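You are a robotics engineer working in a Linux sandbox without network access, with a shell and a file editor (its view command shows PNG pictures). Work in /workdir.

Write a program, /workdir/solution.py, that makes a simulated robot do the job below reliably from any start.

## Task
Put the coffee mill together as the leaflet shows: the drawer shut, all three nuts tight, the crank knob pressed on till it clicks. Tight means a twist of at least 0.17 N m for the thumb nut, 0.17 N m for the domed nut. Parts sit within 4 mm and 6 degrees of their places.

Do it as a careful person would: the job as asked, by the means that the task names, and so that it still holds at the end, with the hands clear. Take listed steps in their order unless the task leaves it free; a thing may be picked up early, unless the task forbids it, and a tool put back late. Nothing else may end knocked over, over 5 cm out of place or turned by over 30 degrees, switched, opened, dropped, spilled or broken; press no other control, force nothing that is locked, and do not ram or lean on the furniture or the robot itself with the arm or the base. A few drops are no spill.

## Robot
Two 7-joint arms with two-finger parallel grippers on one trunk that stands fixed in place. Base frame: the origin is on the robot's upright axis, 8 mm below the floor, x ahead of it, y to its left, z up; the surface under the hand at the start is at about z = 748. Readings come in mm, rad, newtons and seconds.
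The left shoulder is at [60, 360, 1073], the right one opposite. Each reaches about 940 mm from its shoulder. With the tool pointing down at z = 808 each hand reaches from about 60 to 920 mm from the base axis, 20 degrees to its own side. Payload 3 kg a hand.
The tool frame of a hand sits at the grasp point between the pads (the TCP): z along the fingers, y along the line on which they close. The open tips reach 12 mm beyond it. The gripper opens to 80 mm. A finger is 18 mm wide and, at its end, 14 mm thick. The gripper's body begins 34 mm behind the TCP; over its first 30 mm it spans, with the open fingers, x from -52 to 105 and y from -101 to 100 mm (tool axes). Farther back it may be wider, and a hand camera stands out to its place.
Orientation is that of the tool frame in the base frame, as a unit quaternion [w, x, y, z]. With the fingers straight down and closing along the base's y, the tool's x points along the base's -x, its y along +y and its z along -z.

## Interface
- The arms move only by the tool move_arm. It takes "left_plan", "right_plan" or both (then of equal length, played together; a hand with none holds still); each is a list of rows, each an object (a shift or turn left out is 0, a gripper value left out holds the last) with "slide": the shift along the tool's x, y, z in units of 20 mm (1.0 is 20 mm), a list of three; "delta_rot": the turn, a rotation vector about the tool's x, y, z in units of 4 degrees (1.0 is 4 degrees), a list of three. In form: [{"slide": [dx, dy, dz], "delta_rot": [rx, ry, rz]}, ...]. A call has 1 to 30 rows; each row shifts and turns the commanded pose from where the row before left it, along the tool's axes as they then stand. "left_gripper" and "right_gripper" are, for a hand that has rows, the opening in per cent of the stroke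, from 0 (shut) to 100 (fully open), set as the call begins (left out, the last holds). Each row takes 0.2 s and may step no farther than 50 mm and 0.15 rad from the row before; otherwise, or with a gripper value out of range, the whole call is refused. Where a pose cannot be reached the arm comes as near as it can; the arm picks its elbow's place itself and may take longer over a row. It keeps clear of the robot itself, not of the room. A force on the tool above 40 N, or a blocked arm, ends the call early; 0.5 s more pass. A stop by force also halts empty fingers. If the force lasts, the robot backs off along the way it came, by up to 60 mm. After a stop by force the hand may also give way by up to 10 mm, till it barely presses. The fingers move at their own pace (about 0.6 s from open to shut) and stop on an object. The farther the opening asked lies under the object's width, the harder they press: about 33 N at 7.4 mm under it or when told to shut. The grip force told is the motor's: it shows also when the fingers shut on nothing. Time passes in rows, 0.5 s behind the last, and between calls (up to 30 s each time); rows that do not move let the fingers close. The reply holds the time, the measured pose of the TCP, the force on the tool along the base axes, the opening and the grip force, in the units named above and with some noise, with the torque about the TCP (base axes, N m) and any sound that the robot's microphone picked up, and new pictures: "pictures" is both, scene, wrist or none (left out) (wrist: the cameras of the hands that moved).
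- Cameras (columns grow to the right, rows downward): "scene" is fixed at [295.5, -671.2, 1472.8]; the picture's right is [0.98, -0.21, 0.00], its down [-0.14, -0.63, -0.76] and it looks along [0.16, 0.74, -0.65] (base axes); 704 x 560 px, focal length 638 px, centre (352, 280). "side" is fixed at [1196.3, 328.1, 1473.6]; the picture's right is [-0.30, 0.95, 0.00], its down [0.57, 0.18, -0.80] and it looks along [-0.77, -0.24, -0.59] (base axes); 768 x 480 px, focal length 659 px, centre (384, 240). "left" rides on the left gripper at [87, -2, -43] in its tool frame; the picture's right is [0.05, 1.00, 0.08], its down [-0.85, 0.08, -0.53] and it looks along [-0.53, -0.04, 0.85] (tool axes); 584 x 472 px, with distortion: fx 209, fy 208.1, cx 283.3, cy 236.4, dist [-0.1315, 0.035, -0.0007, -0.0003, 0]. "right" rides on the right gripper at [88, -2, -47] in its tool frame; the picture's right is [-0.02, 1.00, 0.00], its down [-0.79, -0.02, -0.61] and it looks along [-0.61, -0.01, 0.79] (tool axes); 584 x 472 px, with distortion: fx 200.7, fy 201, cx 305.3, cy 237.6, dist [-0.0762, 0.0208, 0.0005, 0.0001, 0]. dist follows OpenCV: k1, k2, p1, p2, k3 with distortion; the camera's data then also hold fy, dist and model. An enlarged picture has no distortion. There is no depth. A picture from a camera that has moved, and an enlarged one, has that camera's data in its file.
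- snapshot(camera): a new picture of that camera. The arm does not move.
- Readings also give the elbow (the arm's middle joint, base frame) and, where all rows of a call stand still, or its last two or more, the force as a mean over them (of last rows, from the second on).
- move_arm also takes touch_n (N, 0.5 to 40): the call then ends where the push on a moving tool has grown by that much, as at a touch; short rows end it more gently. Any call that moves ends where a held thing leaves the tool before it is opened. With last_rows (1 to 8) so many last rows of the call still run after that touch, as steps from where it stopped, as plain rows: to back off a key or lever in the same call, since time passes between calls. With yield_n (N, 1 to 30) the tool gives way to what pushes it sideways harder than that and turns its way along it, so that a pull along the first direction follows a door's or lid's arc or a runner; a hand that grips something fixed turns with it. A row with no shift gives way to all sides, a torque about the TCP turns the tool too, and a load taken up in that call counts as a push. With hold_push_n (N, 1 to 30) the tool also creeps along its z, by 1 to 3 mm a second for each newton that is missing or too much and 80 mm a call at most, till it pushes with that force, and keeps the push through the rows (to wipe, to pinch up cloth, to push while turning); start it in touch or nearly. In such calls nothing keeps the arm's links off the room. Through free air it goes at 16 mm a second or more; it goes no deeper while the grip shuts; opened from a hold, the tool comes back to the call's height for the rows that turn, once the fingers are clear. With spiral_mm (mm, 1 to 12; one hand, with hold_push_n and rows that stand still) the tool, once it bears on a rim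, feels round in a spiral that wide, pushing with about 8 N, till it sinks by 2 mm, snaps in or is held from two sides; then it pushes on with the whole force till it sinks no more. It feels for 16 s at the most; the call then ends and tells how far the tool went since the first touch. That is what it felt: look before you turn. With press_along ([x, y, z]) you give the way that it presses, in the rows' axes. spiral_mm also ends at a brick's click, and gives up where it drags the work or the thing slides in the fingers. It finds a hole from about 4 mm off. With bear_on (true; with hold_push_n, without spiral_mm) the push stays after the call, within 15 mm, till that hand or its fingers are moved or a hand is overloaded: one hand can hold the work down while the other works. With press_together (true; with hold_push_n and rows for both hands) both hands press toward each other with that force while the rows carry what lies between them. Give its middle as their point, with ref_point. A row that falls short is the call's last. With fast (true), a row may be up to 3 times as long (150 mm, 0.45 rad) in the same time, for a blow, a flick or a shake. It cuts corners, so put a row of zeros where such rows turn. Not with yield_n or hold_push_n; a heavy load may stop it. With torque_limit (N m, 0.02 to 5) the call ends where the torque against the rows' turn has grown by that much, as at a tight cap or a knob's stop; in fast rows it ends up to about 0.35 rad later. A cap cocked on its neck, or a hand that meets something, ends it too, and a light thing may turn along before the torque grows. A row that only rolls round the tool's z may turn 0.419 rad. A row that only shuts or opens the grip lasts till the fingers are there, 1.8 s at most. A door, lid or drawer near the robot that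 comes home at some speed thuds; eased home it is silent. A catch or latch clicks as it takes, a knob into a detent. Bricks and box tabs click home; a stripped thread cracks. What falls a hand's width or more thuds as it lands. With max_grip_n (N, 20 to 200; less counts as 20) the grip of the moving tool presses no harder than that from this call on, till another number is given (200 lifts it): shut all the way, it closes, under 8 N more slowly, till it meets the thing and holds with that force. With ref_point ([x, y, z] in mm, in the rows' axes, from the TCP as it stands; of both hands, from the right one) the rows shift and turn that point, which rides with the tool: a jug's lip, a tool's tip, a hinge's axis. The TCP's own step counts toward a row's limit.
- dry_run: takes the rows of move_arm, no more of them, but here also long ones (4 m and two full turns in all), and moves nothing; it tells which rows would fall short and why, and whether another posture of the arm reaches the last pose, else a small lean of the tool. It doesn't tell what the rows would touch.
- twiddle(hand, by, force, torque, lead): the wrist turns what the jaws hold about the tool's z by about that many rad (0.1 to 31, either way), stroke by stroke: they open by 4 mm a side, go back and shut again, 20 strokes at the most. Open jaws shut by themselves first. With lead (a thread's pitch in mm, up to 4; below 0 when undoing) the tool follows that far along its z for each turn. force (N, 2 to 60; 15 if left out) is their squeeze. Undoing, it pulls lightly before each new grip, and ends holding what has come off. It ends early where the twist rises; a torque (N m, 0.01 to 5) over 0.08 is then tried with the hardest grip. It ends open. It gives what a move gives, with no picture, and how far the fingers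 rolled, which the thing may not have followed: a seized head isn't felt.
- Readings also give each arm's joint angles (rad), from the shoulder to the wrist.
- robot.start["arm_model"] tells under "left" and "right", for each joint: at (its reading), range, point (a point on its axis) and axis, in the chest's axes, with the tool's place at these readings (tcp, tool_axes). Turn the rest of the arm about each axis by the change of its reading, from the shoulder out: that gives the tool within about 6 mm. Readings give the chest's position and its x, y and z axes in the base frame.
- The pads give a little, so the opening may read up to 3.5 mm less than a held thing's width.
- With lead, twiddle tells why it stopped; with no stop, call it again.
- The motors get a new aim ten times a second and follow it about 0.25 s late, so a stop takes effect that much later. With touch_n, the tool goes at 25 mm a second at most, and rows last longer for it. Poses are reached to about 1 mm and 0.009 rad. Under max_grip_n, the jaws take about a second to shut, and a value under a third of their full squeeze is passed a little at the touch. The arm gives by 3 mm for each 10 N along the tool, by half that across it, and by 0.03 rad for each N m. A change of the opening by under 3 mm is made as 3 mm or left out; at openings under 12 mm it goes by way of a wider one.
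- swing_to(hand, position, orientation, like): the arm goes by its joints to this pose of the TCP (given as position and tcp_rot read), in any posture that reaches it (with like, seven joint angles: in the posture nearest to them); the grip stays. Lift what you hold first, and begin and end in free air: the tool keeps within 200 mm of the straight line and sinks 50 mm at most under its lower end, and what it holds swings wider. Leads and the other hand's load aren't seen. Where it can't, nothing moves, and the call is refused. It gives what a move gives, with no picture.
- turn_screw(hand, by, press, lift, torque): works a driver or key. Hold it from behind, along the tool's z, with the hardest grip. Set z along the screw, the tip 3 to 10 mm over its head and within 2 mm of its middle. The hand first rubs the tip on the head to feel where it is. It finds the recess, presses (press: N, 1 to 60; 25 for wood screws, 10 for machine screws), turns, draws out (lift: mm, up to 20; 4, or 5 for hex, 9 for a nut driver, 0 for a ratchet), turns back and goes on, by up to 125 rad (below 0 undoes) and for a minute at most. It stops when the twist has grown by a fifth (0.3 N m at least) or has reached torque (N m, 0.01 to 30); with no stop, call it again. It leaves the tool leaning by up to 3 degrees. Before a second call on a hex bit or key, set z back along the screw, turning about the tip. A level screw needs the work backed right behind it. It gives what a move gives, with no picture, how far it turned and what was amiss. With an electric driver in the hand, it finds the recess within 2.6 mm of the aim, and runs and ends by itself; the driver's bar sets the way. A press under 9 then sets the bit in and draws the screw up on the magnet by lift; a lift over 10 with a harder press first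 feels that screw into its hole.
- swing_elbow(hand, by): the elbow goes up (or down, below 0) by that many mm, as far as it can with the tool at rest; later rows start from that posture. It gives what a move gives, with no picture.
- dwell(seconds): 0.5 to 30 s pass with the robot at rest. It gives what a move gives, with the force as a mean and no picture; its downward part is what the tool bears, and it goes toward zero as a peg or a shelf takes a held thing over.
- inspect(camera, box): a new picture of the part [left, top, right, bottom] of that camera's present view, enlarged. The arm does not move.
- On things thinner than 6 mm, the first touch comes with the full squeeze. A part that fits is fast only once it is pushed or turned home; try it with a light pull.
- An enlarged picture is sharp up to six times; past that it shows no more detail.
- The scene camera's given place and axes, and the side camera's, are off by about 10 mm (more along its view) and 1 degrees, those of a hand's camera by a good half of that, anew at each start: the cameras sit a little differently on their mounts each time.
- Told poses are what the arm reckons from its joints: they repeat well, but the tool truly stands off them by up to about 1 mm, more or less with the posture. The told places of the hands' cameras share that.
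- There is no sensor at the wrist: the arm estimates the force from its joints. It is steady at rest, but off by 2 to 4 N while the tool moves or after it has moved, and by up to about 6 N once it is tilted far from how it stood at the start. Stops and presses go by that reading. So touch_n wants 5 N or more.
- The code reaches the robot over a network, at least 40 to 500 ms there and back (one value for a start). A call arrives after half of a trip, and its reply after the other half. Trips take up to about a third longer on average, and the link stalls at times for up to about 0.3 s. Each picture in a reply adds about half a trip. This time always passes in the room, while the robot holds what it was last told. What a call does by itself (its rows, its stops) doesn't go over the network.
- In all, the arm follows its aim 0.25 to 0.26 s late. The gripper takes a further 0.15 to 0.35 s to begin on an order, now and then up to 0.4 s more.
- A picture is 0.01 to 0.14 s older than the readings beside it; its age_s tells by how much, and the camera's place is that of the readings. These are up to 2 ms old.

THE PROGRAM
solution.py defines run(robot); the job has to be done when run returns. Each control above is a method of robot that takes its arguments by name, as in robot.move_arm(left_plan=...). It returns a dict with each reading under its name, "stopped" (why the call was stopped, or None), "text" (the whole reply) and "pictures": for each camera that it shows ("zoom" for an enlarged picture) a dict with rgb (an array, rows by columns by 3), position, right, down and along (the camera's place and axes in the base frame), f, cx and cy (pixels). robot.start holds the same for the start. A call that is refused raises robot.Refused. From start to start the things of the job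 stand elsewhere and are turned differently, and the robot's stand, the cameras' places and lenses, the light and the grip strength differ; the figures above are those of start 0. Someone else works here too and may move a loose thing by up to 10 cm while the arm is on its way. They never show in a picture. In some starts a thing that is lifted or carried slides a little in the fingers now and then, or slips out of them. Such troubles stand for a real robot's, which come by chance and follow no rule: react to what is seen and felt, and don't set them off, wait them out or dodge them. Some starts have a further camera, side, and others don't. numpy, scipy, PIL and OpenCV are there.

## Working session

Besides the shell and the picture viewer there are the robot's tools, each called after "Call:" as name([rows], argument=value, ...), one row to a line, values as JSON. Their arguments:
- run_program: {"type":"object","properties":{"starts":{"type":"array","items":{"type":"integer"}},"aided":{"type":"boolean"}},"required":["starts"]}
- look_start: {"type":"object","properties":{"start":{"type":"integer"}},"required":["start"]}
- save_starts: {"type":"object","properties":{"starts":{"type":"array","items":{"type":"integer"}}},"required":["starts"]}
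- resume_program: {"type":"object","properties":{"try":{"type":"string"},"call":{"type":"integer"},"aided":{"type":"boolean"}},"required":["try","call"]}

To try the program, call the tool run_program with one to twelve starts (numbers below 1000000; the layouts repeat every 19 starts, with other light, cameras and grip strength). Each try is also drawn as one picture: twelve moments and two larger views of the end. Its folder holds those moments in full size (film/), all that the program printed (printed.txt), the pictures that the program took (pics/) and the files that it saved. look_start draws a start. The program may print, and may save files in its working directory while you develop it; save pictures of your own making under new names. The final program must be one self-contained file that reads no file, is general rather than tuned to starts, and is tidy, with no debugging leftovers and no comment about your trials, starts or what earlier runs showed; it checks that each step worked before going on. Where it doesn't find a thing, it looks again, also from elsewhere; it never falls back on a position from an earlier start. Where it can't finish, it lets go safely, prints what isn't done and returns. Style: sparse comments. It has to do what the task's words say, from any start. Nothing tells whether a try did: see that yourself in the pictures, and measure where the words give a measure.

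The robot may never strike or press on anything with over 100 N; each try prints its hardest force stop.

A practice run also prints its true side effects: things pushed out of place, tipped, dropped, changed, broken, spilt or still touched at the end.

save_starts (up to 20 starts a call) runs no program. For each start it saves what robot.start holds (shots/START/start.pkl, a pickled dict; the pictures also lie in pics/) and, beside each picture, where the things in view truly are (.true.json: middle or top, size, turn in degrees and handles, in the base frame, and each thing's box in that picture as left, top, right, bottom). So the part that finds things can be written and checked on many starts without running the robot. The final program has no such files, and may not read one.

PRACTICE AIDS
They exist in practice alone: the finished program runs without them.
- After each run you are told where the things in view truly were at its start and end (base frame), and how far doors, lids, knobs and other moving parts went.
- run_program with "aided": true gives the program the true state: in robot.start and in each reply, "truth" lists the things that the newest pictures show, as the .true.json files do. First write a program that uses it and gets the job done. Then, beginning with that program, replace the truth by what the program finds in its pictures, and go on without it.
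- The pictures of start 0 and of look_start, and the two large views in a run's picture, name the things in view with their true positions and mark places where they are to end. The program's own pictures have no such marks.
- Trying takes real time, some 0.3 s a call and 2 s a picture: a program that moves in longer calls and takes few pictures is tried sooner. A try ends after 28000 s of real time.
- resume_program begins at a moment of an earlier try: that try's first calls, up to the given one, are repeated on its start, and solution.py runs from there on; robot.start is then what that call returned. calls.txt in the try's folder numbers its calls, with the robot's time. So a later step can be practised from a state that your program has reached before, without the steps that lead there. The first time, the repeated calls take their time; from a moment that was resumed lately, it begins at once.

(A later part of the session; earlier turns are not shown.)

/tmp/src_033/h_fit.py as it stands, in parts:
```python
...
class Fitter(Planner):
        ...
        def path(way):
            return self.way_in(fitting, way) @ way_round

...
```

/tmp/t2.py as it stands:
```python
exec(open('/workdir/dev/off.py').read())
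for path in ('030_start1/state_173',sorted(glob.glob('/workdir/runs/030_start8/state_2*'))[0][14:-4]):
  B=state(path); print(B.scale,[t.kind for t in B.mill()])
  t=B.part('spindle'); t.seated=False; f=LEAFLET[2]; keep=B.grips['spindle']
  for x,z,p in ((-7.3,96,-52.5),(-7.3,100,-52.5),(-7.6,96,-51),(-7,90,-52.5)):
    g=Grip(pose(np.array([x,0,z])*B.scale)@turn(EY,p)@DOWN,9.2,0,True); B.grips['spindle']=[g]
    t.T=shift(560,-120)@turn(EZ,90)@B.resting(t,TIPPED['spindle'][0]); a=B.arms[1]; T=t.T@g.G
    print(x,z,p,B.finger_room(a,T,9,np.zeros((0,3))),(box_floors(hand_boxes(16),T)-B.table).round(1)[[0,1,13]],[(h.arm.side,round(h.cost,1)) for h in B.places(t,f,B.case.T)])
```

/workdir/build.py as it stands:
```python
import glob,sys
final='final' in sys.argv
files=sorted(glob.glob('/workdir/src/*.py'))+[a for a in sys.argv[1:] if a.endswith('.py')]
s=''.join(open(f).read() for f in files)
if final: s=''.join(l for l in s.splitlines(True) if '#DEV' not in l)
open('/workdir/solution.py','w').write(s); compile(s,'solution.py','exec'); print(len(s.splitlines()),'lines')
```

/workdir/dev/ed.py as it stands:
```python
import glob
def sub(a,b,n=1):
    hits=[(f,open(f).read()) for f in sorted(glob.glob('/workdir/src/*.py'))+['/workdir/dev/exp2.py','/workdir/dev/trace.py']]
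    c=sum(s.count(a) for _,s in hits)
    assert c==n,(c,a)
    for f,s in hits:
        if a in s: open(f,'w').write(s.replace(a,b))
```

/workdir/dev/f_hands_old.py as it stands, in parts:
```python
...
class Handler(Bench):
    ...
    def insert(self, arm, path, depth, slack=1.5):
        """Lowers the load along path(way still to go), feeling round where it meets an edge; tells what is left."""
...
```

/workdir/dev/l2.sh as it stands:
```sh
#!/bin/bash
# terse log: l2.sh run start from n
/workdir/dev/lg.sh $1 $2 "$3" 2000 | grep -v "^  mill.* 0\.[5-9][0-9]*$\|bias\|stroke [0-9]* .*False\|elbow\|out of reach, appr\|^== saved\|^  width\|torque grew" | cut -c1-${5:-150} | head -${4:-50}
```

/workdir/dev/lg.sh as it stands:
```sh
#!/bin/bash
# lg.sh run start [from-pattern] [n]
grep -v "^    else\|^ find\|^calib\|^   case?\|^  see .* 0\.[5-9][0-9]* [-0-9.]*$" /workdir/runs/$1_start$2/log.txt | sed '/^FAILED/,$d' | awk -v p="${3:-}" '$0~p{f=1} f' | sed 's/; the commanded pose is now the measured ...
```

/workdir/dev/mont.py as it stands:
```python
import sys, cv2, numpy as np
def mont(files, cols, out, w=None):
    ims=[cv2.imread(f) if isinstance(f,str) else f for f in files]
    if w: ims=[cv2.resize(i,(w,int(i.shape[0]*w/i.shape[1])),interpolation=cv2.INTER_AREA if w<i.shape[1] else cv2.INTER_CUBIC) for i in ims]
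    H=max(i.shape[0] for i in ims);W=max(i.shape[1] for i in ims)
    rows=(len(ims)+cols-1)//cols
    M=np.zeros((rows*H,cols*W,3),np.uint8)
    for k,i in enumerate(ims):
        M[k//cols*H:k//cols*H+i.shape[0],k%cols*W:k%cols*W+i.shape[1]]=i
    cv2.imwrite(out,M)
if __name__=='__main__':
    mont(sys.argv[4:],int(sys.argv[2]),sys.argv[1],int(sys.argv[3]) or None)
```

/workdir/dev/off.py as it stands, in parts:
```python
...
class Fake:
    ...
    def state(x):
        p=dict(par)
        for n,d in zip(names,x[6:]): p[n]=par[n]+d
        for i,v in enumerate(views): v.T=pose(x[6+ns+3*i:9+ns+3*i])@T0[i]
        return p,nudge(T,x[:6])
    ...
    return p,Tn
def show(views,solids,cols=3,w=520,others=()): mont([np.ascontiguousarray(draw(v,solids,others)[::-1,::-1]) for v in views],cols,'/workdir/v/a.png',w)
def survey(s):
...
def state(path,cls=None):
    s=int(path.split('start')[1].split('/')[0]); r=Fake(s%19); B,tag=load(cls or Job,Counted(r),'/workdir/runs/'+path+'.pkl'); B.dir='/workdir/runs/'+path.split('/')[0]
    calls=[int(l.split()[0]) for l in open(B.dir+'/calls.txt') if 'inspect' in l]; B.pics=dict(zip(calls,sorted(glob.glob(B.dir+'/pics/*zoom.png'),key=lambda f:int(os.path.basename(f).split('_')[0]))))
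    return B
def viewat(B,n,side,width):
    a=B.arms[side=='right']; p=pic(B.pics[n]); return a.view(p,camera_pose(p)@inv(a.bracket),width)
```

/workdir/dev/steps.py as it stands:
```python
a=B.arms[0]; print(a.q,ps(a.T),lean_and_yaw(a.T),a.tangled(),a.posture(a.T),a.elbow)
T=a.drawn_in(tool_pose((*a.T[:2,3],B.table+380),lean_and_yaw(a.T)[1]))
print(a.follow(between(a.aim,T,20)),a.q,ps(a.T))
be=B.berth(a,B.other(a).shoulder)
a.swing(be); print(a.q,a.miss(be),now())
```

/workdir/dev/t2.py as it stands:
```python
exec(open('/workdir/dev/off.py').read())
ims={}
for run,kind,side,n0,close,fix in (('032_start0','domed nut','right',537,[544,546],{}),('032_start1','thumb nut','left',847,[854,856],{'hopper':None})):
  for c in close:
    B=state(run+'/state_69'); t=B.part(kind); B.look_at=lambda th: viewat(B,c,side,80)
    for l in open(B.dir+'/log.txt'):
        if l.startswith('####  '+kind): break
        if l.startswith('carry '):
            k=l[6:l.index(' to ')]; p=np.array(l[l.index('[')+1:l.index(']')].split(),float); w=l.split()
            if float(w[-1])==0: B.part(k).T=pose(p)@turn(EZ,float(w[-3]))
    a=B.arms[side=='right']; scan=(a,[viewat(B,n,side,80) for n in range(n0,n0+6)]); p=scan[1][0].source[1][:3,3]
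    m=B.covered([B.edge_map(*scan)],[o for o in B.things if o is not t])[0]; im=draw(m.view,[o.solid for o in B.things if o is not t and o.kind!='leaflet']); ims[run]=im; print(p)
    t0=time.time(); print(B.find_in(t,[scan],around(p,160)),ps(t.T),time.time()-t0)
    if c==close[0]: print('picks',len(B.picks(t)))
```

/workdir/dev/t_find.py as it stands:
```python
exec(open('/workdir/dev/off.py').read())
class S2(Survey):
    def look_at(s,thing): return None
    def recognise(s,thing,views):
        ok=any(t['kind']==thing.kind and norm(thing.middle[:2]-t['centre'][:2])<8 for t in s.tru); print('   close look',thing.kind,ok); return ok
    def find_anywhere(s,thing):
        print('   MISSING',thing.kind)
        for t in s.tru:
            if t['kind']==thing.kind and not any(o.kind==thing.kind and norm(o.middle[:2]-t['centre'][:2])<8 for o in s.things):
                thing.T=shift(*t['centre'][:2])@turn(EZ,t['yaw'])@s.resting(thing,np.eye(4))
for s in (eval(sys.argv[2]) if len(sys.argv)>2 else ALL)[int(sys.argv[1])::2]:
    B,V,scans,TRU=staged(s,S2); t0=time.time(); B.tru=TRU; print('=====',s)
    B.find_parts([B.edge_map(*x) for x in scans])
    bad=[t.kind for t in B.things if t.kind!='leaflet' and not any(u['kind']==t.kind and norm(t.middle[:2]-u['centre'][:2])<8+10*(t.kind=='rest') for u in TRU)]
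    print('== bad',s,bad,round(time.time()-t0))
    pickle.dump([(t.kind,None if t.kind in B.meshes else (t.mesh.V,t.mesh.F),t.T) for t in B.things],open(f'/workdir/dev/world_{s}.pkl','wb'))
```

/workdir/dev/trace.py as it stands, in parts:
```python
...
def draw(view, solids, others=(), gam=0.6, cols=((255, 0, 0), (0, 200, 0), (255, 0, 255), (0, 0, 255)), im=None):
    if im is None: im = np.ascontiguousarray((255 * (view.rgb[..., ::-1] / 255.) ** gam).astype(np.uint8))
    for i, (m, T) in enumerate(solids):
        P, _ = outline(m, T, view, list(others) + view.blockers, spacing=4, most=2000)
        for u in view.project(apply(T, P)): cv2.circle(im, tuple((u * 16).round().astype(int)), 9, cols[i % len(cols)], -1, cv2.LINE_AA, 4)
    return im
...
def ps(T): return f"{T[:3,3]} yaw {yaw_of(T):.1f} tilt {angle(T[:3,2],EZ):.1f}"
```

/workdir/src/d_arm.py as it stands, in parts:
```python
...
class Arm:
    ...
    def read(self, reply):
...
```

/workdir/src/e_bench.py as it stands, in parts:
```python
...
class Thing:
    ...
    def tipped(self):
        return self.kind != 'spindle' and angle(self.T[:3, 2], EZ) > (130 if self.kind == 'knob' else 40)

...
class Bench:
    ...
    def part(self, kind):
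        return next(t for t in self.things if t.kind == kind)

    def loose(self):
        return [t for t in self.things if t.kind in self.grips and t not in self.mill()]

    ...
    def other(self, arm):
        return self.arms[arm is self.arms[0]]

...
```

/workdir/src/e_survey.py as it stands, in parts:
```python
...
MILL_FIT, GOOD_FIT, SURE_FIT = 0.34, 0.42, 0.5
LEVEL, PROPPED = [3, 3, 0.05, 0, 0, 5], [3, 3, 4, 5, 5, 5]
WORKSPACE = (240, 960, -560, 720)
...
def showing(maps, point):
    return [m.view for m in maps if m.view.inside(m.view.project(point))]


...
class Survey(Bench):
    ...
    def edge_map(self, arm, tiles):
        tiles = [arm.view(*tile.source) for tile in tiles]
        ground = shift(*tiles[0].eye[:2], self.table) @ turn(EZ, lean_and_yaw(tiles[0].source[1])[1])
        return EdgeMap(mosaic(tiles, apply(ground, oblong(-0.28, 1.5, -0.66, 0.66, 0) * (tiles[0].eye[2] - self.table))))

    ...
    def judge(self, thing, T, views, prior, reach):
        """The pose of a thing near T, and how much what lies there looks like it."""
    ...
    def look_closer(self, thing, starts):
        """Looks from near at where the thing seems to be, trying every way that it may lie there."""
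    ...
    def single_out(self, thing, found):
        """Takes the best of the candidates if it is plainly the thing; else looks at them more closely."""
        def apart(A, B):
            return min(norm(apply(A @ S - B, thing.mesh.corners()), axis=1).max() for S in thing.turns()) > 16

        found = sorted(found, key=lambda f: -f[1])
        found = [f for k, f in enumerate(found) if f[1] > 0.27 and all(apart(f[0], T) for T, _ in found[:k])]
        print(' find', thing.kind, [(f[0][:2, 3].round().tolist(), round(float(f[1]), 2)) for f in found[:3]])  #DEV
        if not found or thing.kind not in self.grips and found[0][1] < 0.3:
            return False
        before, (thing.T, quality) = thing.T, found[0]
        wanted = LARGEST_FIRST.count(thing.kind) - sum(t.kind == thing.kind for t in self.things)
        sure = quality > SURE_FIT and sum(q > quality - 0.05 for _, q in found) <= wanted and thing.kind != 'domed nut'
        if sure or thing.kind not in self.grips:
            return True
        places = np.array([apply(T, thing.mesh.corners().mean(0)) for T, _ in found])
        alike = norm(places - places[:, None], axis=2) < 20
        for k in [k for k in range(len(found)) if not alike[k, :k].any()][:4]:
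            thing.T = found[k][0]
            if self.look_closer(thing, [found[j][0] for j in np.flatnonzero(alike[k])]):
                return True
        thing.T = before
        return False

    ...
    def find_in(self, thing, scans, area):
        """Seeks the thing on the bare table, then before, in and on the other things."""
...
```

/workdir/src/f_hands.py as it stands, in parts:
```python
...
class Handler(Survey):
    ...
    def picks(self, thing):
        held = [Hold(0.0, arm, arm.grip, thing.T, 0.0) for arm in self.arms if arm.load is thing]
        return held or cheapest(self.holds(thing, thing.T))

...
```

```bash
cd /workdir; sed -i '/B.covered/d' dev/t2.py; sed -i 's/if c==close\[0\]: print/if c==close[1]: print/' dev/t2.py; python3 -u dev/t2.py 2>&1 | grep -v "\-0\.6[34] 0" | tail -42 | cut -c1-150
```

```text
  other lid [('[365.07 -59.08 791.48] yaw -105.6 tilt 134.5', np.float64(0.59))]
  other sleeve [('[359.55 -13.97 758.02] yaw -50.5 tilt 90.0', np.float64(0.31))]
 find domed nut [([460.0, -308.0], 0.32), ([461.0, -309.0], 0.31), ([463.0, -311.0], 0.29)]
  see domed nut [ 453.29 -301.65  760.3 ] yaw -23.5 tilt 90.0 0.19 -0.05
 find domed nut []
False [ 664.57 -218.7   749.25] yaw -0.2 tilt 0.0 3.3679325580596924
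  other lid [('[365.07 -59.08 791.48] yaw -105.6 tilt 134.5', np.float64(0.59))]
  other sleeve [('[359.55 -13.97 758.02] yaw -50.5 tilt 90.0', np.float64(0.31))]
 find domed nut [([460.0, -308.0], 0.32), ([461.0, -309.0], 0.31), ([463.0, -311.0], 0.29)]
  see domed nut [ 458.73 -305.64  765.76] yaw -178.1 tilt 139.0 0.21 -0.05
 find domed nut []
False [ 664.57 -218.7   749.25] yaw -0.2 tilt 0.0 3.328274726867676
picks 12
 find thumb nut [([735.0, 413.0], 0.44), ([735.0, 413.0], 0.41), ([741.0, 403.0], 0.4)]
  see thumb nut [726.26 415.77 754.76] yaw -175.6 tilt 90.0 0.61 -0.09
True [726.26 415.77 754.76] yaw -175.6 tilt 90.0 1.6695349216461182
 find thumb nut [([735.0, 413.0], 0.44), ([735.0, 413.0], 0.41), ([741.0, 403.0], 0.4)]
  see thumb nut [726.03 416.09 754.73] yaw -175.0 tilt 90.0 0.58 -0.07
True [726.03 416.09 754.73] yaw -175.0 tilt 90.0 1.660522699356079
picks 0
```

```bash
cd /workdir; cat > dev/t3.py <<'E'
exec(open('/workdir/dev/off.py').read())
B=state('032_start0/state_69'); t=B.part('domed nut'); a=B.arms[1]; scan=(a,[viewat(B,n,'right',80) for n in range(537,543)]); m=B.edge_map(*scan)
k=B.part('knob'); print(showing([m],k.middle))
mont([draw(m.view,[o.solid for o in B.loose()])],1,'/workdir/v/a.png',700)
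scans=[(B.arms[s=='right'],[viewat(B,n,s,80) for n in range(n0,n0+6)]) for n0,s in ((549,'right'),)]
B.look_at=lambda th: viewat(B,546,'right',80)
print(B.find_in(t,scans,WORKSPACE),ps(t.T),len(B.picks(t)),len(B.picks(k)))
E
python3 dev/t3.py | cut -c1-150
```

```text
[<__main__.View object at 0x7f1262537850>]
  other bridge [('[ 558.34 -166.41  762.75] yaw 153.3 tilt 0.0', np.float64(0.2))]
  other lid [('[364.03 -63.67 791.48] yaw -108.4 tilt 134.5', np.float64(0.58))]
  other knob [('[ 461.13 -314.89  759.62] yaw 70.4 tilt 78.9', np.float64(0.65))]
  other sleeve [('[368.46 -77.29 757.99] yaw 155.5 tilt 90.0', np.float64(0.29))]
 find domed nut [([481.0, -264.0], 0.53), ([471.0, -261.0], 0.48), ([475.0, -265.0], 0.47)]
  see domed nut [ 481.13 -263.99  765.76] yaw 10.4 tilt 139.0 0.61 -0.08
True [ 481.13 -263.99  765.76] yaw 10.4 tilt 139.0 0 6
```

View /workdir/v/a.png

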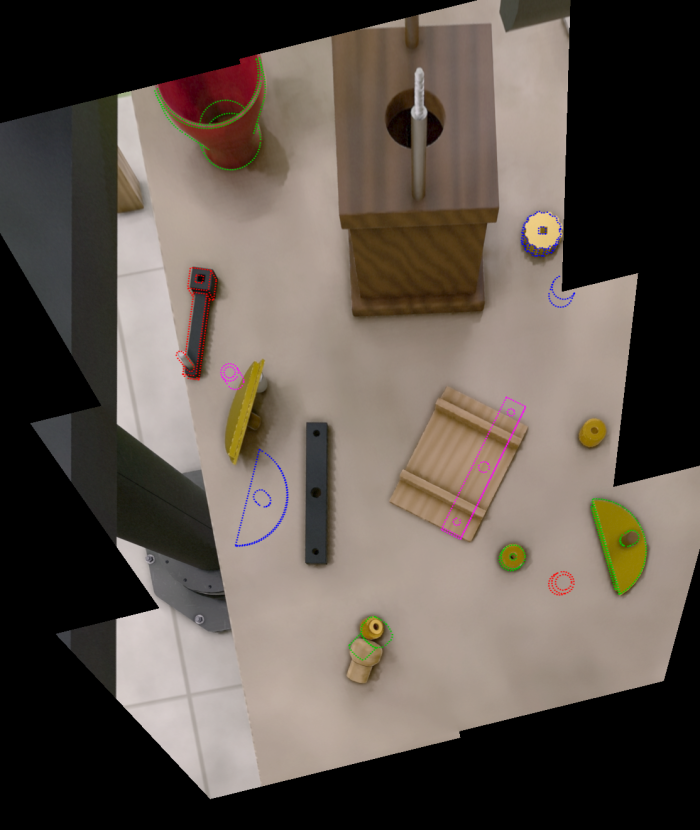

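```bash
cd /workdir; cat > /tmp/e.py <<'E'
import sys; sys.path.insert(0,'/workdir/dev')
from ed import sub
sub('''            if views and self.judge(other, other.T, views, LEVEL, 2)[1] < MILL_FIT:
''','''            if views and self.judge(other, other.T, views, LEVEL, 2)[1] < GOOD_FIT:
''')
sub('''            if cv2.pointPolygonTest(self.ground, p, True) > 30 and all(''','''            if cv2.pointPolygonTest(self.ground, p, True) > 30 + 40 * thing.tipped() and all(''')
E
python3 /tmp/e.py; python3 - <<'E'
s=open('/workdir/dev/t_find.py').read()
s=s.replace("    def look_at(s,thing): return None\n    def recognise(s,thing,views):","    def look_closer(s,thing,views):").replace("    pickle.dump","    #pickle.dump")
open('/workdir/dev/t_find.py','w').write(s)
E
cat dev/par.sh; dev/par.sh dev/t_find.py 2>&1 | grep "== bad\|MISSING\|False\|Error" | tr '\n' ';'
```

```text
#!/bin/bash
export OMP_NUM_THREADS=1 OPENBLAS_NUM_THREADS=1
python3 $1 0 ${@:2} > /workdir/v/o0.txt 2>&1 & python3 $1 1 ${@:2} > /workdir/v/o1.txt 2>&1; wait; cat /workdir/v/o0.txt /workdir/v/o1.txt
== bad 0 [] 28;== bad 2 [] 28;== bad 4 [] 32;== bad 6 [] 31;== bad 8 ['rest'] 34;== bad 10 ['holder'] 35;== bad 12 [] 34;== bad 14 [] 37;== bad 16 [] 35;== bad 18 [] 36;== bad 1 [] 28;== bad 3 [] 30;   close look domed nut False;   close look domed nut False;   close look domed nut False;== bad 5 [] 34;== bad 7 [] 35;== bad 9 ['holder'] 32;== bad 11 [] 35;== bad 13 ['holder'] 31;== bad 15 [] 39;== bad 17 [] 36;== bad 25 [] 31;
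```

```bash
cd /workdir; grep -h "find domed" v/o0.txt v/o1.txt | cut -c1-110 | sed -n '1,20p' | awk '{print}' | sed -n '11,14p'; cat > dev/config.py <<'E'
UPTO=14
MOST=9
E
python3 build.py dev/trace.py dev/exp2.py; df -h /workdir | tail -1; du -sh runs
```

```text
 find domed nut [([716.0, -253.0], 0.48), ([426.0, 237.0], 0.44), ([566.0, -38.0], 0.43)]
 find domed nut [([355.0, 68.0], 0.57), ([640.0, -33.0], 0.38), ([678.0, 217.0], 0.38)]
 find domed nut [([399.0, -30.0], 0.47), ([407.0, 122.0], 0.46), ([567.0, -55.0], 0.44)]
 find domed nut [([526.0, 133.0], 0.59), ([380.0, -327.0], 0.46), ([715.0, -188.0], 0.44)]
2370 lines
/dev/vda        252G  5.0G   77G   7% /
3.3G	runs
```

```bash
cd /workdir; sed -i 's/if not alike\[k, :k\].any()\]\[:4\]/if not alike[k, :k].any()][:6]/' src/e_survey.py; python3 build.py dev/trace.py dev/exp2.py; awk '/===== 5/,/== bad 5/' v/o1.txt | tail -9 | cut -c1-120
```

```text
2370 lines
 find sleeve [([400.0, -28.0], 0.63)]
 find domed nut [([399.0, -30.0], 0.47), ([407.0, 122.0], 0.46), ([567.0, -55.0], 0.44)]
   close look domed nut False
   close look domed nut False
   close look domed nut False
   close look domed nut True
 find thumb nut [([406.0, 122.0], 0.68), ([567.0, -55.0], 0.65), ([400.0, -28.0], 0.42)]
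 find thumb nut [([567.0, -55.0], 0.65), ([400.0, -28.0], 0.42), ([469.0, 93.0], 0.33)]
== bad 5 [] 34
```

Call:
run_program(starts=[22,23,24,44,26,28,30,31], aided=true)

```text
start 22: the program ran to its end; ended at 628 s after 426 calls; force stops 0; side effects: the hand isn't clear of wj mill drawer; picture: runs/034_start22/film.png
truly, at the start (base frame, mm): mill case middle [460.0, 325.0, 813.0], turned -102.0 degrees; grounds drawer middle [272.0, 669.0, 756.0], turned 169.0 degrees; burr ring middle [613.0, 344.0, 749.0], turned -152.0 degrees; burr spindle middle [615.0, 576.0, 802.0], turned 170.0 degrees; bean hopper middle [345.0, 489.0, 756.0], turned 49.0 degrees; bridge bar middle [607.0, 143.0, 750.0], turned -83.0 degrees; half lid middle [423.0, -77.0, 745.0], turned 4.0 degrees; half lid middle [552.0, -156.0, 745.0], turned -99.0 degrees; spacer sleeve middle [733.0, 41.0, 739.0], turned -136.0 degrees; setting ring middle [486.0, 189.0, 737.0], turned 119.0 degrees; crank arm middle [327.0, 319.0, 745.0], turned 60.0 degrees; thumb nut middle [639.0, -32.0, 739.0], turned -95.0 degrees; thumb nut middle [678.0, 218.0, 739.0], turned 165.0 degrees; domed nut middle [357.0, 69.0, 742.0], turned 177.0 degrees; crank knob middle [550.0, 0.0, 747.0], turned -4.0 degrees; spindle holder middle [559.0, 531.0, 744.0], turned -48.0 degrees
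truly, at the end (base frame, mm): mill case middle [481.0, 369.0, 813.0], turned 138.0 degrees; grounds drawer middle [362.0, 182.0, 756.0], turned -1.0 degrees; burr ring middle [613.0, 344.0, 749.0], turned -152.0 degrees; burr spindle middle [615.0, 576.0, 802.0], turned 170.0 degrees; bean hopper middle [345.0, 489.0, 756.0], turned 49.0 degrees; bridge bar middle [607.0, 143.0, 750.0], turned -83.0 degrees; half lid middle [423.0, -77.0, 745.0], turned 4.0 degrees; half lid middle [552.0, -156.0, 745.0], turned -99.0 degrees; spacer sleeve middle [733.0, 41.0, 739.0], turned -136.0 degrees; setting ring middle [486.0, 189.0, 737.0], turned 119.0 degrees; crank arm middle [327.0, 319.0, 745.0], turned 60.0 degrees; thumb nut middle [639.0, -32.0, 739.0], turned -95.0 degrees; thumb nut middle [678.0, 218.0, 739.0], turned 165.0 degrees; domed nut middle [357.0, 69.0, 742.0], turned 177.0 degrees; crank knob middle [550.0, 0.0, 747.0], turned -4.0 degrees; parts rest middle [581.0, 140.0, 739.0], turned -83.0 degrees

start 23: the program ran to its end; ended at 340 s after 160 calls; force stops 0; side effects: none; picture: runs/034_start23/film.png
truly, at the start (base frame, mm): mill case middle [639.0, 319.0, 833.0], turned 3.0 degrees; grounds drawer middle [431.0, 212.0, 773.0], turned -33.0 degrees; burr ring middle [585.0, 566.0, 766.0], turned 1.0 degrees; burr spindle middle [595.0, 179.0, 822.0], turned -92.0 degrees; bean hopper middle [397.0, 615.0, 774.0], turned -15.0 degrees; bridge bar middle [661.0, 88.0, 767.0], turned -71.0 degrees; half lid middle [584.0, -120.0, 761.0], turned 4.0 degrees; half lid middle [424.0, -195.0, 761.0], turned 142.0 degrees; spacer sleeve middle [478.0, 350.0, 756.0], turned 138.0 degrees; setting ring middle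 [749.0, 91.0, 753.0], turned -89.0 degrees; crank arm middle [523.0, 82.0, 762.0], turned 155.0 degrees; thumb nut middle [346.0, 180.0, 756.0], turned -133.0 degrees; thumb nut middle [445.0, 64.0, 756.0], turned 39.0 degrees; domed nut middle [321.0, 341.0, 759.0], turned 61.0 degrees; crank knob middle [526.0, -6.0, 764.0], turned 50.0 degrees; spindle holder middle [541.0, 479.0, 761.0], turned -99.0 degrees
truly, at the end (base frame, mm): mill case middle [643.0, 318.0, 833.0], turned -87.0 degrees; grounds drawer middle [504.0, 74.0, 776.0], turned 106.0 degrees; burr ring middle [585.0, 566.0, 766.0], turned 1.0 degrees; burr spindle middle [595.0, 179.0, 822.0], turned -92.0 degrees; bean hopper middle [397.0, 615.0, 774.0], turned -15.0 degrees; bridge bar middle [661.0, 88.0, 767.0], turned -71.0 degrees; half lid middle [584.0, -120.0, 761.0], turned 4.0 degrees; half lid middle [424.0, -195.0, 761.0], turned 142.0 degrees; spacer sleeve middle [442.0, 495.0, 756.0], turned 141.0 degrees; setting ring middle [749.0, 91.0, 753.0], turned -89.0 degrees; crank arm middle [523.0, 78.0, 762.0], turned 160.0 degrees; thumb nut middle [346.0, 180.0, 756.0], turned -133.0 degrees; thumb nut middle [445.0, 64.0, 756.0], turned 39.0 degrees; domed nut middle [321.0, 341.0, 759.0], turned 61.0 degrees; crank knob middle [526.0, -6.0, 764.0], turned 50.0 degrees; parts rest middle [636.0, 79.0, 756.0], turned -71.0 degrees

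start 24: the program ran to its end; ended at 308 s after 194 calls; force stops 8, the hardest at 51 N; side effects: wj mill drawer is still touched; picture: runs/034_start24/film.png
truly, at the start (base frame, mm): mill case middle [557.0, 62.0, 819.0], turned 22.0 degrees; grounds drawer middle [466.0, 264.0, 759.0], turned -46.0 degrees; burr ring middle [485.0, 464.0, 752.0], turned 44.0 degrees; burr spindle middle [643.0, 383.0, 808.0], turned -39.0 degrees; bean hopper middle [624.0, 503.0, 759.0], turned -94.0 degrees; bridge bar middle [633.0, -176.0, 752.0], turned -96.0 degrees; half lid middle [390.0, -334.0, 747.0], turned -109.0 degrees; half lid middle [540.0, -349.0, 747.0], turned 69.0 degrees; spacer sleeve middle [400.0, -28.0, 742.0], turned -178.0 degrees; setting ring middle [506.0, -96.0, 739.0], turned 6.0 degrees; crank arm middle [766.0, 61.0, 748.0], turned -64.0 degrees; thumb nut middle [568.0, -56.0, 742.0], turned -109.0 degrees; thumb nut middle [407.0, 122.0, 742.0], turned -41.0 degrees; domed nut middle [666.0, -374.0, 745.0], turned 118.0 degrees; crank knob middle [766.0, -33.0, 749.0], turned 119.0 degrees; parts rest middle [607.0, -173.0, 741.0], turned -96.0 degrees
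truly, at the end (base frame, mm): mill case middle [488.0, 120.0, 819.0], turned 53.0 degrees; grounds drawer middle [549.0, 72.0, 771.0], turned 53.0 degrees; burr ring middle [485.0, 464.0, 752.0], turned 44.0 degrees; burr spindle middle [643.0, 383.0, 808.0], turned -39.0 degrees; bean hopper middle [624.0, 503.0, 759.0], turned -94.0 degrees; bridge bar middle [633.0, -176.0, 752.0], turned -96.0 degrees; half lid middle [390.0, -334.0, 747.0], turned -109.0 degrees; half lid middle [540.0, -349.0, 747.0], turned 69.0 degrees; spacer sleeve middle [400.0, -28.0, 742.0], turned -178.0 degrees; setting ring middle [506.0, -96.0, 739.0], turned 6.0 degrees; crank arm middle [766.0, 61.0, 748.0], turned -64.0 degrees; thumb nut middle [568.0, -56.0, 742.0], turned -109.0 degrees; thumb nut middle [395.0, 132.0, 742.0], turned -48.0 degrees; domed nut middle [666.0, -374.0, 745.0], turned 118.0 degrees; crank knob middle [766.0, -33.0, 749.0], turned 119.0 degrees; spindle holder middle [727.0, 196.0, 747.0], turned -84.0 degrees

start 44: the program ran to its end; ended at 1805 s after 872 calls; force stops 0; side effects: none; picture: runs/034_start44/film.png
truly, at the start (base frame, mm): mill case middle [712.0, 102.0, 817.0], turned 135.0 degrees; grounds drawer middle [402.0, 289.0, 757.0], turned -70.0 degrees; burr ring middle [465.0, 106.0, 750.0], turned -66.0 degrees; burr spindle middle [562.0, 164.0, 806.0], turned 44.0 degrees; bean hopper middle [439.0, 489.0, 757.0], turned 162.0 degrees; bridge bar middle [604.0, -101.0, 751.0], turned -62.0 degrees; half lid middle [453.0, -297.0, 745.0], turned -71.0 degrees; half lid middle [659.0, -322.0, 745.0], turned -120.0 degrees; spacer sleeve middle [730.0, -106.0, 740.0], turned 41.0 degrees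; setting ring middle [516.0, 46.0, 737.0], turned 119.0 degrees; crank arm middle [504.0, 7.0, 751.0], turned -109.0 degrees; thumb nut middle [844.0, -130.0, 740.0], turned 33.0 degrees; thumb nut middle [532.0, 257.0, 740.0], turned 77.0 degrees; domed nut middle [825.0, -35.0, 743.0], turned 143.0 degrees; crank knob middle [403.0, -35.0, 747.0], turned 128.0 degrees; parts rest middle [579.0, -114.0, 740.0], turned -62.0 degrees
truly, at the end (base frame, mm): mill case middle [653.0, 80.0, 817.0], turned 30.0 degrees; grounds drawer middle [665.0, 61.0, 769.0], turned 30.0 degrees; burr ring middle [653.0, 80.0, 827.0], turned -141.0 degrees; burr spindle middle [653.0, 80.0, 862.0], turned 25.0 degrees; bean hopper middle [653.0, 81.0, 857.0], turned 146.0 degrees; bridge bar middle [653.0, 80.0, 886.0], turned -151.0 degrees; half lid middle [637.0, 108.0, 888.0], turned 30.0 degrees; half lid middle [670.0, 52.0, 888.0], turned -150.0 degrees; spacer sleeve middle [653.0, 80.0, 896.0], turned 74.0 degrees; setting ring middle [653.0, 80.0, 908.0], turned 28.0 degrees; crank arm middle [690.0, 102.0, 925.0], turned 31.0 degrees; thumb nut middle [600.0, 49.0, 896.0], turned -147.0 degrees; thumb nut middle [706.0, 111.0, 896.0], turned 167.0 degrees; domed nut middle [653.0, 80.0, 933.0], turned 135.0 degrees; crank knob middle [729.0, 126.0, 941.0], turned 119.0 degrees

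start 26: the program ran to its end; ended at 286 s after 154 calls; force stops 0; side effects: none; picture: runs/034_start26/film.png
truly, at the start (base frame, mm): mill case middle [615.0, 68.0, 816.0], turned 161.0 degrees; grounds drawer middle [403.0, 169.0, 759.0], turned 65.0 degrees; burr ring middle [730.0, 357.0, 752.0], turned -26.0 degrees; burr spindle middle [648.0, 384.0, 805.0], turned 67.0 degrees; bean hopper middle [366.0, 326.0, 759.0], turned -172.0 degrees; bridge bar middle [645.0, -126.0, 753.0], turned -94.0 degrees; half lid middle [615.0, -312.0, 748.0], turned -156.0 degrees; half lid middle [526.0, -354.0, 748.0], turned -109.0 degrees; spacer sleeve middle [341.0, -16.0, 742.0], turned 109.0 degrees; setting ring middle [437.0, -51.0, 740.0], turned -75.0 degrees; crank arm middle [354.0, -338.0, 748.0], turned 123.0 degrees; thumb nut middle [714.0, -188.0, 742.0], turned 5.0 degrees; thumb nut middle [381.0, -327.0, 742.0], turned 94.0 degrees; domed nut middle [526.0, 133.0, 745.0], turned 178.0 degrees; crank knob middle [443.0, -225.0, 750.0], turned -95.0 degrees; spindle holder middle [564.0, 234.0, 747.0], turned -126.0 degrees
truly, at the end (base frame, mm): mill case middle [617.0, 49.0, 816.0], turned 161.0 degrees; grounds drawer middle [641.0, 120.0, 770.0], turned 160.0 degrees; burr ring middle [730.0, 357.0, 752.0], turned -26.0 degrees; burr spindle middle [648.0, 384.0, 805.0], turned 67.0 degrees; bean hopper middle [366.0, 326.0, 759.0], turned -172.0 degrees; bridge bar middle [645.0, -126.0, 753.0], turned -94.0 degrees; half lid middle [615.0, -312.0, 748.0], turned -156.0 degrees; half lid middle [526.0, -354.0, 748.0], turned -109.0 degrees; spacer sleeve middle [341.0, -16.0, 742.0], turned 109.0 degrees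; setting ring middle [437.0, -51.0, 740.0], turned -75.0 degrees; crank arm middle [354.0, -338.0, 748.0], turned 123.0 degrees; thumb nut middle [714.0, -188.0, 742.0], turned 5.0 degrees; thumb nut middle [381.0, -327.0, 742.0], turned 94.0 degrees; domed nut middle [526.0, 133.0, 745.0], turned 178.0 degrees; crank knob middle [443.0, -225.0, 750.0], turned -95.0 degrees; leaflet middle [864.0, -4.0, 863.0], turned -97.0 degrees

start 28: the program ran to its end; ended at 252 s after 157 calls; force stops 0; side effects: none; picture: runs/034_start28/film.png
truly, at the start (base frame, mm): 
truly, at the end (base frame, mm): mill case middle [619.0, 4.0, 833.0], turned -47.0 degrees; grounds drawer middle [562.0, -49.0, 785.0], turned -48.0 degrees; burr ring middle [667.0, 317.0, 766.0], turned -150.0 degrees; burr spindle middle [364.0, -31.0, 821.0], turned 175.0 degrees; bean hopper middle [432.0, 339.0, 774.0], turned 35.0 degrees; bridge bar middle [630.0, -233.0, 767.0], turned 111.0 degrees; half lid middle [474.0, -270.0, 762.0], turned -126.0 degrees; half lid middle [561.0, -383.0, 762.0], turned -170.0 degrees; spacer sleeve middle [479.0, -5.0, 757.0], turned 134.0 degrees; setting ring middle [431.0, -144.0, 754.0], turned -133.0 degrees; crank arm middle [358.0, -362.0, 763.0], turned 5.0 degrees; thumb nut middle [328.0, 55.0, 756.0], turned -32.0 degrees; thumb nut middle [393.0, -96.0, 756.0], turned 70.0 degrees; domed nut middle [742.0, -240.0, 759.0], turned 66.0 degrees; crank knob middle [492.0, -446.0, 764.0], turned 109.0 degrees; parts rest middle [611.0, -221.0, 756.0], turned -77.0 degrees

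start 30: the program ran to its end; ended at 583 s after 348 calls; force stops 0; side effects: none; picture: runs/034_start30/film.png
truly, at the start (base frame, mm): mill case middle [608.0, 129.0, 822.0], turned -65.0 degrees; grounds drawer middle [617.0, 444.0, 762.0], turned -167.0 degrees; burr ring middle [779.0, 169.0, 755.0], turned 173.0 degrees; burr spindle middle [803.0, 331.0, 811.0], turned -14.0 degrees; bean hopper middle [580.0, 277.0, 762.0], turned 74.0 degrees; bridge bar middle [664.0, -121.0, 755.0], turned 63.0 degrees; half lid middle [451.0, -315.0, 750.0], turned 177.0 degrees; half lid middle [730.0, -341.0, 750.0], turned -19.0 degrees; spacer sleeve middle [553.0, -106.0, 745.0], turned -16.0 degrees; setting ring middle [772.0, -113.0, 742.0], turned -87.0 degrees; crank arm middle [780.0, 12.0, 751.0], turned -4.0 degrees; thumb nut middle [750.0, 72.0, 745.0], turned 150.0 degrees; thumb nut middle [525.0, -47.0, 745.0], turned 87.0 degrees; domed nut middle [526.0, -206.0, 747.0], turned -96.0 degrees; crank knob middle [471.0, -77.0, 752.0], turned -126.0 degrees; parts rest middle [660.0, -114.0, 744.0], turned -91.0 degrees
truly, at the end (base frame, mm): mill case middle [610.0, 130.0, 822.0], turned -65.0 degrees; grounds drawer middle [590.0, 121.0, 774.0], turned -65.0 degrees; burr ring middle [610.0, 130.0, 832.0], turned -170.0 degrees; burr spindle middle [610.0, 130.0, 867.0], turned -66.0 degrees; bean hopper middle [610.0, 131.0, 862.0], turned 52.0 degrees; bridge bar middle [611.0, 130.0, 891.0], turned 115.0 degrees; half lid middle [451.0, -315.0, 750.0], turned 177.0 degrees; half lid middle [730.0, -341.0, 750.0], turned -19.0 degrees; spacer sleeve middle [553.0, -106.0, 745.0], turned -16.0 degrees; setting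 ring middle [772.0, -113.0, 742.0], turned -87.0 degrees; crank arm middle [662.0, -259.0, 751.0], turned -58.0 degrees; thumb nut middle [755.0, 74.0, 745.0], turned 146.0 degrees; thumb nut middle [525.0, -47.0, 745.0], turned 87.0 degrees; domed nut middle [526.0, -206.0, 747.0], turned -96.0 degrees; crank knob middle [471.0, -77.0, 752.0], turned -126.0 degrees; leaflet middle [959.0, -54.0, 868.0], turned -101.0 degrees

start 31: the program ran to its end; ended at 1488 s after 802 calls; force stops 0; side effects: none; picture: runs/034_start31/film.png
truly, at the start (base frame, mm): mill case middle [550.0, 185.0, 831.0], turned -87.0 degrees; grounds drawer middle [542.0, 532.0, 773.0], turned -9.0 degrees; burr ring middle [514.0, 414.0, 766.0], turned -89.0 degrees; burr spindle middle [682.0, 266.0, 820.0], turned -83.0 degrees; bean hopper middle [374.0, 242.0, 773.0], turned -25.0 degrees; bridge bar middle [620.0, -31.0, 767.0], turned -116.0 degrees; half lid middle [317.0, -182.0, 762.0], turned 162.0 degrees; half lid middle [462.0, -164.0, 762.0], turned -114.0 degrees; spacer sleeve middle [657.0, 95.0, 756.0], turned -15.0 degrees; setting ring middle [724.0, -166.0, 753.0], turned 10.0 degrees; crank arm middle [623.0, -166.0, 762.0], turned -55.0 degrees; thumb nut middle [374.0, -31.0, 756.0], turned 74.0 degrees; thumb nut middle [441.0, 94.0, 756.0], turned 145.0 degrees; domed nut middle [318.0, 77.0, 759.0], turned 68.0 degrees; crank knob middle [431.0, -2.0, 764.0], turned -79.0 degrees; parts rest middle [609.0, -23.0, 756.0], turned -98.0 degrees
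truly, at the end (base frame, mm): mill case middle [552.0, 185.0, 831.0], turned -87.0 degrees; grounds drawer middle [530.0, 183.0, 785.0], turned -87.0 degrees; burr ring middle [552.0, 185.0, 841.0], turned -103.0 degrees; burr spindle middle [552.0, 185.0, 874.0], turned -91.0 degrees; bean hopper middle [553.0, 185.0, 869.0], turned -56.0 degrees; bridge bar middle [552.0, 185.0, 897.0], turned -87.0 degrees; half lid middle [521.0, 183.0, 899.0], turned 93.0 degrees; half lid middle [583.0, 187.0, 899.0], turned -87.0 degrees; spacer sleeve middle [552.0, 185.0, 908.0], turned -82.0 degrees; setting ring middle [552.0, 185.0, 919.0], turned 1.0 degrees; crank arm middle [555.0, 144.0, 935.0], turned -85.0 degrees; thumb nut middle [555.0, 126.0, 908.0], turned -56.0 degrees; thumb nut middle [548.0, 244.0, 908.0], turned 44.0 degrees; domed nut middle [552.0, 185.0, 943.0], turned 122.0 degrees; crank knob middle [558.0, 99.0, 951.0], turned -74.0 degrees; spindle holder middle [596.0, 384.0, 761.0], turned 78.0 degrees
```

```bash
cd /workdir; for s in 26 28; do echo "=== $s"; dev/l2.sh 034 $s "^site" 42 150; done
```

```text
=== 26
site 1.3 [615.97  47.07 734.29] yaw 160.9 tilt 0.0 from [615.97  67.07 734.29] yaw 160.9 tilt 0.0
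take case left 1.1 lean 0 open 14 t=141 n=72
  set down [-1.39 -0.82  1.56] yaw 0.1 tilt 0.6
take drawer left 5.5 lean 15 open 14 t=190 n=97
  inhand [-0.26 -0.12  0.84] yaw 0.1 tilt 0.1 0.63 3.4 vs grip [ 0.4  0.26 -0.37] yaw -0.1 tilt 0.3
  inhand [-0.61 -0.6  0.23] yaw 0.2 tilt 0.2 0.65 3.4 vs grip [ 1.17  0.94 -0.86] yaw -0.2 tilt 0.4
  drawer in -1.9 [ 0.4  1.2 -0.3]
  inhand [-0.16  1.43 -0.7 ] yaw 0.1 tilt 2.7 0.63 3.4 vs grip [ 1.78  1.08 -1.19] yaw -0.3 tilt 3.0
  drawer in 11.1 [-0.5  0.6 -2.3]
  over drawer [  -0.88 -110.94  9.12] yaw -0.9 tilt 3.9 [0.65, 0.34] T: d[-1.12  0.59  0.96] yaw -1 tilt 4
 mounted drawer [54.15  2.61  3.9 ] t=252 n=133
there is no room to push the drawer; trying again
!! TROUBLE t=252 n=133 shut
there is no room to push the drawer; trying again
!! TROUBLE t=258 n=136 shut
there is no room to push the drawer; trying again
!! TROUBLE t=263 n=139 shut
there is no room to push the drawer; trying again
!! TROUBLE t=268 n=142 shut
there is no room to push the drawer; trying again
!! TROUBLE t=273 n=145 shut
there is no room to push the drawer; trying again
!! TROUBLE t=278 n=148 shut
there is no room to push the drawer; trying again
!! TROUBLE t=281 n=150 shut
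there is no room to push the drawer; trying again
!! TROUBLE t=283 n=152 shut
there is no room to push the drawer; trying again
!! TROUBLE t=285 n=154 shut
=== 28
site 1.5 [619.54  4.2  750.24] yaw -47.6 tilt 0.0 from [639.54 -15.8  750.24] yaw -47.6 tilt 0.0
take case left 1.1 lean 0 open 14 t=119 n=71
  set down [0.17 0.5  0.35] yaw 0.1 tilt 0.3
take drawer right 3.8 lean 15 open 14 t=161 n=96
  inhand [-0.34 -0.33  0.47] yaw -0.2 tilt 0.2 0.59 3.2 vs grip [ 0.11  0.47 -0.71] yaw 0.0 tilt 0.3
  inhand [-0.22 -0.21  0.01] yaw 0.1 tilt 0.3 0.6 3.2 vs grip [ 0.58  0.75 -0.93] yaw -0.1 tilt 0.4
  drawer in -1.2 [-1.3  1.4 -1. ]
  inhand [ 0.06  0.75 -0.43] yaw 0.2 tilt 1.6 0.59 3.2 vs grip [ 1.15  0.91 -0.99] yaw -0.3 tilt 1.8
  drawer in 10.7 [-1.2  0.3 -1.7]
  over drawer [  -0.99 -113.58  8.67] yaw -0.5 tilt 4.8 [0.58, 0.29] T: d[ 0.3  -0.24  0.01] yaw -1 tilt 4
 mounted drawer [55.63  3.3  4.84] t=223 n=136
there is no room to push the drawer; trying again
!! TROUBLE t=223 n=136 shut
there is no room to push the drawer; trying again
!! TROUBLE t=228 n=139 shut
there is no room to push the drawer; trying again
!! TROUBLE t=233 n=142 shut
there is no room to push the drawer; trying again
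!! TROUBLE t=237 n=145 shut
there is no room to push the drawer; trying again
!! TROUBLE t=242 n=148 shut
there is no room to push the drawer; trying again
!! TROUBLE t=246 n=151 shut
there is no room to push the drawer; trying again
!! TROUBLE t=248 n=153 shut
there is no room to push the drawer; trying again
!! TROUBLE t=250 n=155 shut
there is no room to push the drawer; trying again
!! TROUBLE t=252 n=157 shut
```

```bash
cd /workdir; for s in 23 24 30; do echo "=== $s"; dev/l2.sh 034 $s "^site" 200 140 | grep -v "^!!" | uniq -c | sed 's/^ *1 //' | tail -26; done
```

```text
=== 23
site 2.8 [639.32 318.42 749.72] yaw -87.1 tilt 0.0 from [639.32 318.42 749.72] yaw 2.9 tilt 0.0
carry sleeve to [444.  496.  749.72] yaw -30.0 tilt 0.0
take sleeve left 1.1 lean 0 open 14 t=143 n=73
  inhand [0.31 0.13 0.02] yaw -0.3 tilt 0.1 0.46 16.9 vs grip [-0.55 -0.16 -0.57] yaw 0.0 tilt 0.5
  set down [-0.01  0.11 -1.07] yaw -0.0 tilt 0.3
take case left 1.1 lean 0 open 14 t=182 n=91
  set down [0.21 1.42 2.93] yaw 0.3 tilt 1.0
take drawer right 2.9 lean 15 open 14 t=220 n=115
  > 252.0 right stopped in row 12 (right hand): the held thing left the tool
the right arm stopped: stopped in row 12 (right hand): the held thing left the tool; trying again
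  other crank [('[444.52  78.88 760.43] yaw -74.5 tilt 90.0', (0.31))]
  other knob [('[539.94  9.37 760.36] yaw -129.8 tilt 78.9', (0.36))]
  other thumb nut [('[444.64 101.38 762.01] yaw -13.3 tilt 90.0', (0.51))]
      8 found no room to build the mill in; trying again
=== 24
take drawer right 3.1 lean 15 open 14 t=156 n=95
  inhand [-0.6  -0.36 -0.76] yaw 0.8 tilt 1.4 0.57 3.6 vs grip [0.24 0.85 0.43] yaw -0.5 tilt 1.5
  mill [ 0.04 -0.14  0.14] yaw 0.1 tilt 0.0 0.48
  inhand [-0.23 -0.12  0.59] yaw -0.1 tilt 0.2 0.56 3.6 vs grip [ 0.22  0.96 -0.32] yaw -0.4 tilt 1.3
  drawer in 11.1 [ 0.1 -0.5 -2.3]
  over drawer [  0.47 -115.86  8.89] yaw -0.3 tilt 3.5 [0.58, 0.24] T: d[ 1.38 -0.76  1.36] yaw -0 tilt 4
 mounted drawer [56.34  3.27  3.49] t=210 n=127
  pushed [-1.84 -0.56 -1.99] yaw 0.4 tilt 0.3 [ 5.8 -5.9 -0.9]
  mill [ 1.2  -2.44 -0.48] yaw 0.2 tilt 0.0 0.2
the mill is not where it was; trying again
  > 253.5 right stopped in row 5 (right hand): the force on the tool passed its limit at 40 N (the readings are from after the stop)
the right arm stopped: stopped in row 5 (right hand): the force on the tool passed its limit at 40 N (the readings are from after the stop);
  > 261.3 right stopped in row 5 (right hand): the force on the tool passed its limit at 48 N (the readings are from after the stop)
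the right arm stopped: stopped in row 5 (right hand): the force on the tool passed its limit at 48 N (the readings are from after the stop);
  > 269.2 right stopped in row 6 (right hand): the force on the tool passed its limit at 51 N (the readings are from after the stop)
the right arm stopped: stopped in row 6 (right hand): the force on the tool passed its limit at 51 N (the readings are from after the stop);
  > 277.4 right stopped in row 6 (right hand): the force on the tool passed its limit at 49 N (the readings are from after the stop)
the right arm stopped: stopped in row 6 (right hand): the force on the tool passed its limit at 49 N (the readings are from after the stop);
  > 285.0 right stopped in row 5 (right hand): the force on the tool passed its limit at 40 N (the readings are from after the stop)
the right arm stopped: stopped in row 5 (right hand): the force on the tool passed its limit at 40 N (the readings are from after the stop);
  > 292.5 right stopped in row 5 (right hand): the force on the tool passed its limit at 48 N (the readings are from after the stop)
the right arm stopped: stopped in row 5 (right hand): the force on the tool passed its limit at 48 N (the readings are from after the stop);
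  > 299.8 right stopped in row 4 (right hand): the force on the tool passed its limit at 40 N (the readings are from after the stop)
the right arm stopped: stopped in row 4 (right hand): the force on the tool passed its limit at 40 N (the readings are from after the stop);
  > 307.5 right stopped in row 5 (right hand): the force on the tool passed its limit at 41 N (the readings are from after the stop)
the right arm stopped: stopped in row 5 (right hand): the force on the tool passed its limit at 41 N (the readings are from after the stop);
=== 30
  peck -1.0 [-0.45 -0.6 ] [-0.28 -0.45] 1.0 [-0.3 -0.1  1.9]
  peck -1.0 [-1.2  -0.45] [-0.7  0.31] -1.0 [ 0.4 -0.2  2.8]
  peck -1.0 [ 0.6  -0.75] [ 0.7  -0.16] 2.0 [-0.3 -1.1  1.9]
  peck -1.0 [0.  0.45] [0.12 0.49] -2.0 [-0.5 -1.2  3.7]
  peck -0.8 [-1.35  0.45] [-1.23  0.6 ] 0.0 [ 0.1 -1.8  4.6]
  peck -0.8 [1.5 0.3] [1.25 0.89] 1.0 [-1.2 -0.6  3.9]
  peck -0.9 [-0.15 -1.05] [-0.04 -0.52] -1.0 [-1.4 -0.5  2.3]
  peck -0.8 [ 1.35 -0.6 ] [ 0.93 -0.1 ] 2.0 [1.6 0.8 1.2]
  peck -0.8 [-1.65 -0.15] [-1.18  0.16] -2.0 [-1.1 -0.5  2.4]
  peck -0.9 [-0.6  1.05] [-0.02  1.1 ] 0.0 [-0.7  0.8  2.6]
  peck -0.6 [-0.9 -0.9] [-0.67 -0.82] 1.0 [-1.9 -0.5  2.8]
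  peck -0.8 [ 0.6  -1.05] [ 0.45 -0.52] -1.0 [0.1 1.1 3.4]
  peck -1.0 [ 1.8  -0.15] [ 1.69 -0.08] 2.0 [-1.7  1.  2.7]
  peck 2.0 [-0.3  0. ] [0.38 0.88] -2.0 [0.5 0.5 0.2]
  down to 19.47 [0.33 0.97] [0.6 1.  0.6] t=441 n=276
  peck 2.7 [0.3 0. ] [-0.06 -0.11] 0.0 [ 0.7  0.3 -0.7]
  down to 4.68 [ 0.13 -0.02] [ 0.  0.9 -0.2] t=445 n=278
  over bridge [  0.15  0.37 149.96] yaw 179.7 tilt 0.1 [0.72, 0.72] T: d[-0.37 -0.79 -0.11] yaw 180 tilt 0
 mounted bridge [0.03 0.4  0.06] t=450 n=284
carry crank to [ 638.31 -222.43  737.51] yaw -60.0 tilt 0.0
take crank right 10.4 lean 26 open 14 t=450 n=284
  inhand [ 0.52 -0.93 -0.38] yaw -1.0 tilt 2.2 0.56 7.5 vs grip [ 1.86 -2.59 -1.02] yaw 1.0 tilt 2.0
  set down [0.83 1.18 2.92] yaw 0.1 tilt 0.2
push thumb nut right [751.9  73.83 737.5 ] yaw 0.0 tilt 0.0 [0.94 0.34 0.  ] [((5.0), 0), (np.int64(10), 0)] t=482 n=300
push thumb nut right [750.51  73.01 737.49] yaw -0.7 tilt 0.0 [0.94 0.34 0.  ] [((5.0), 0), (np.int64(10), 0)] t=512 n=314
      8 found no way to take the thumb nut; trying again
```

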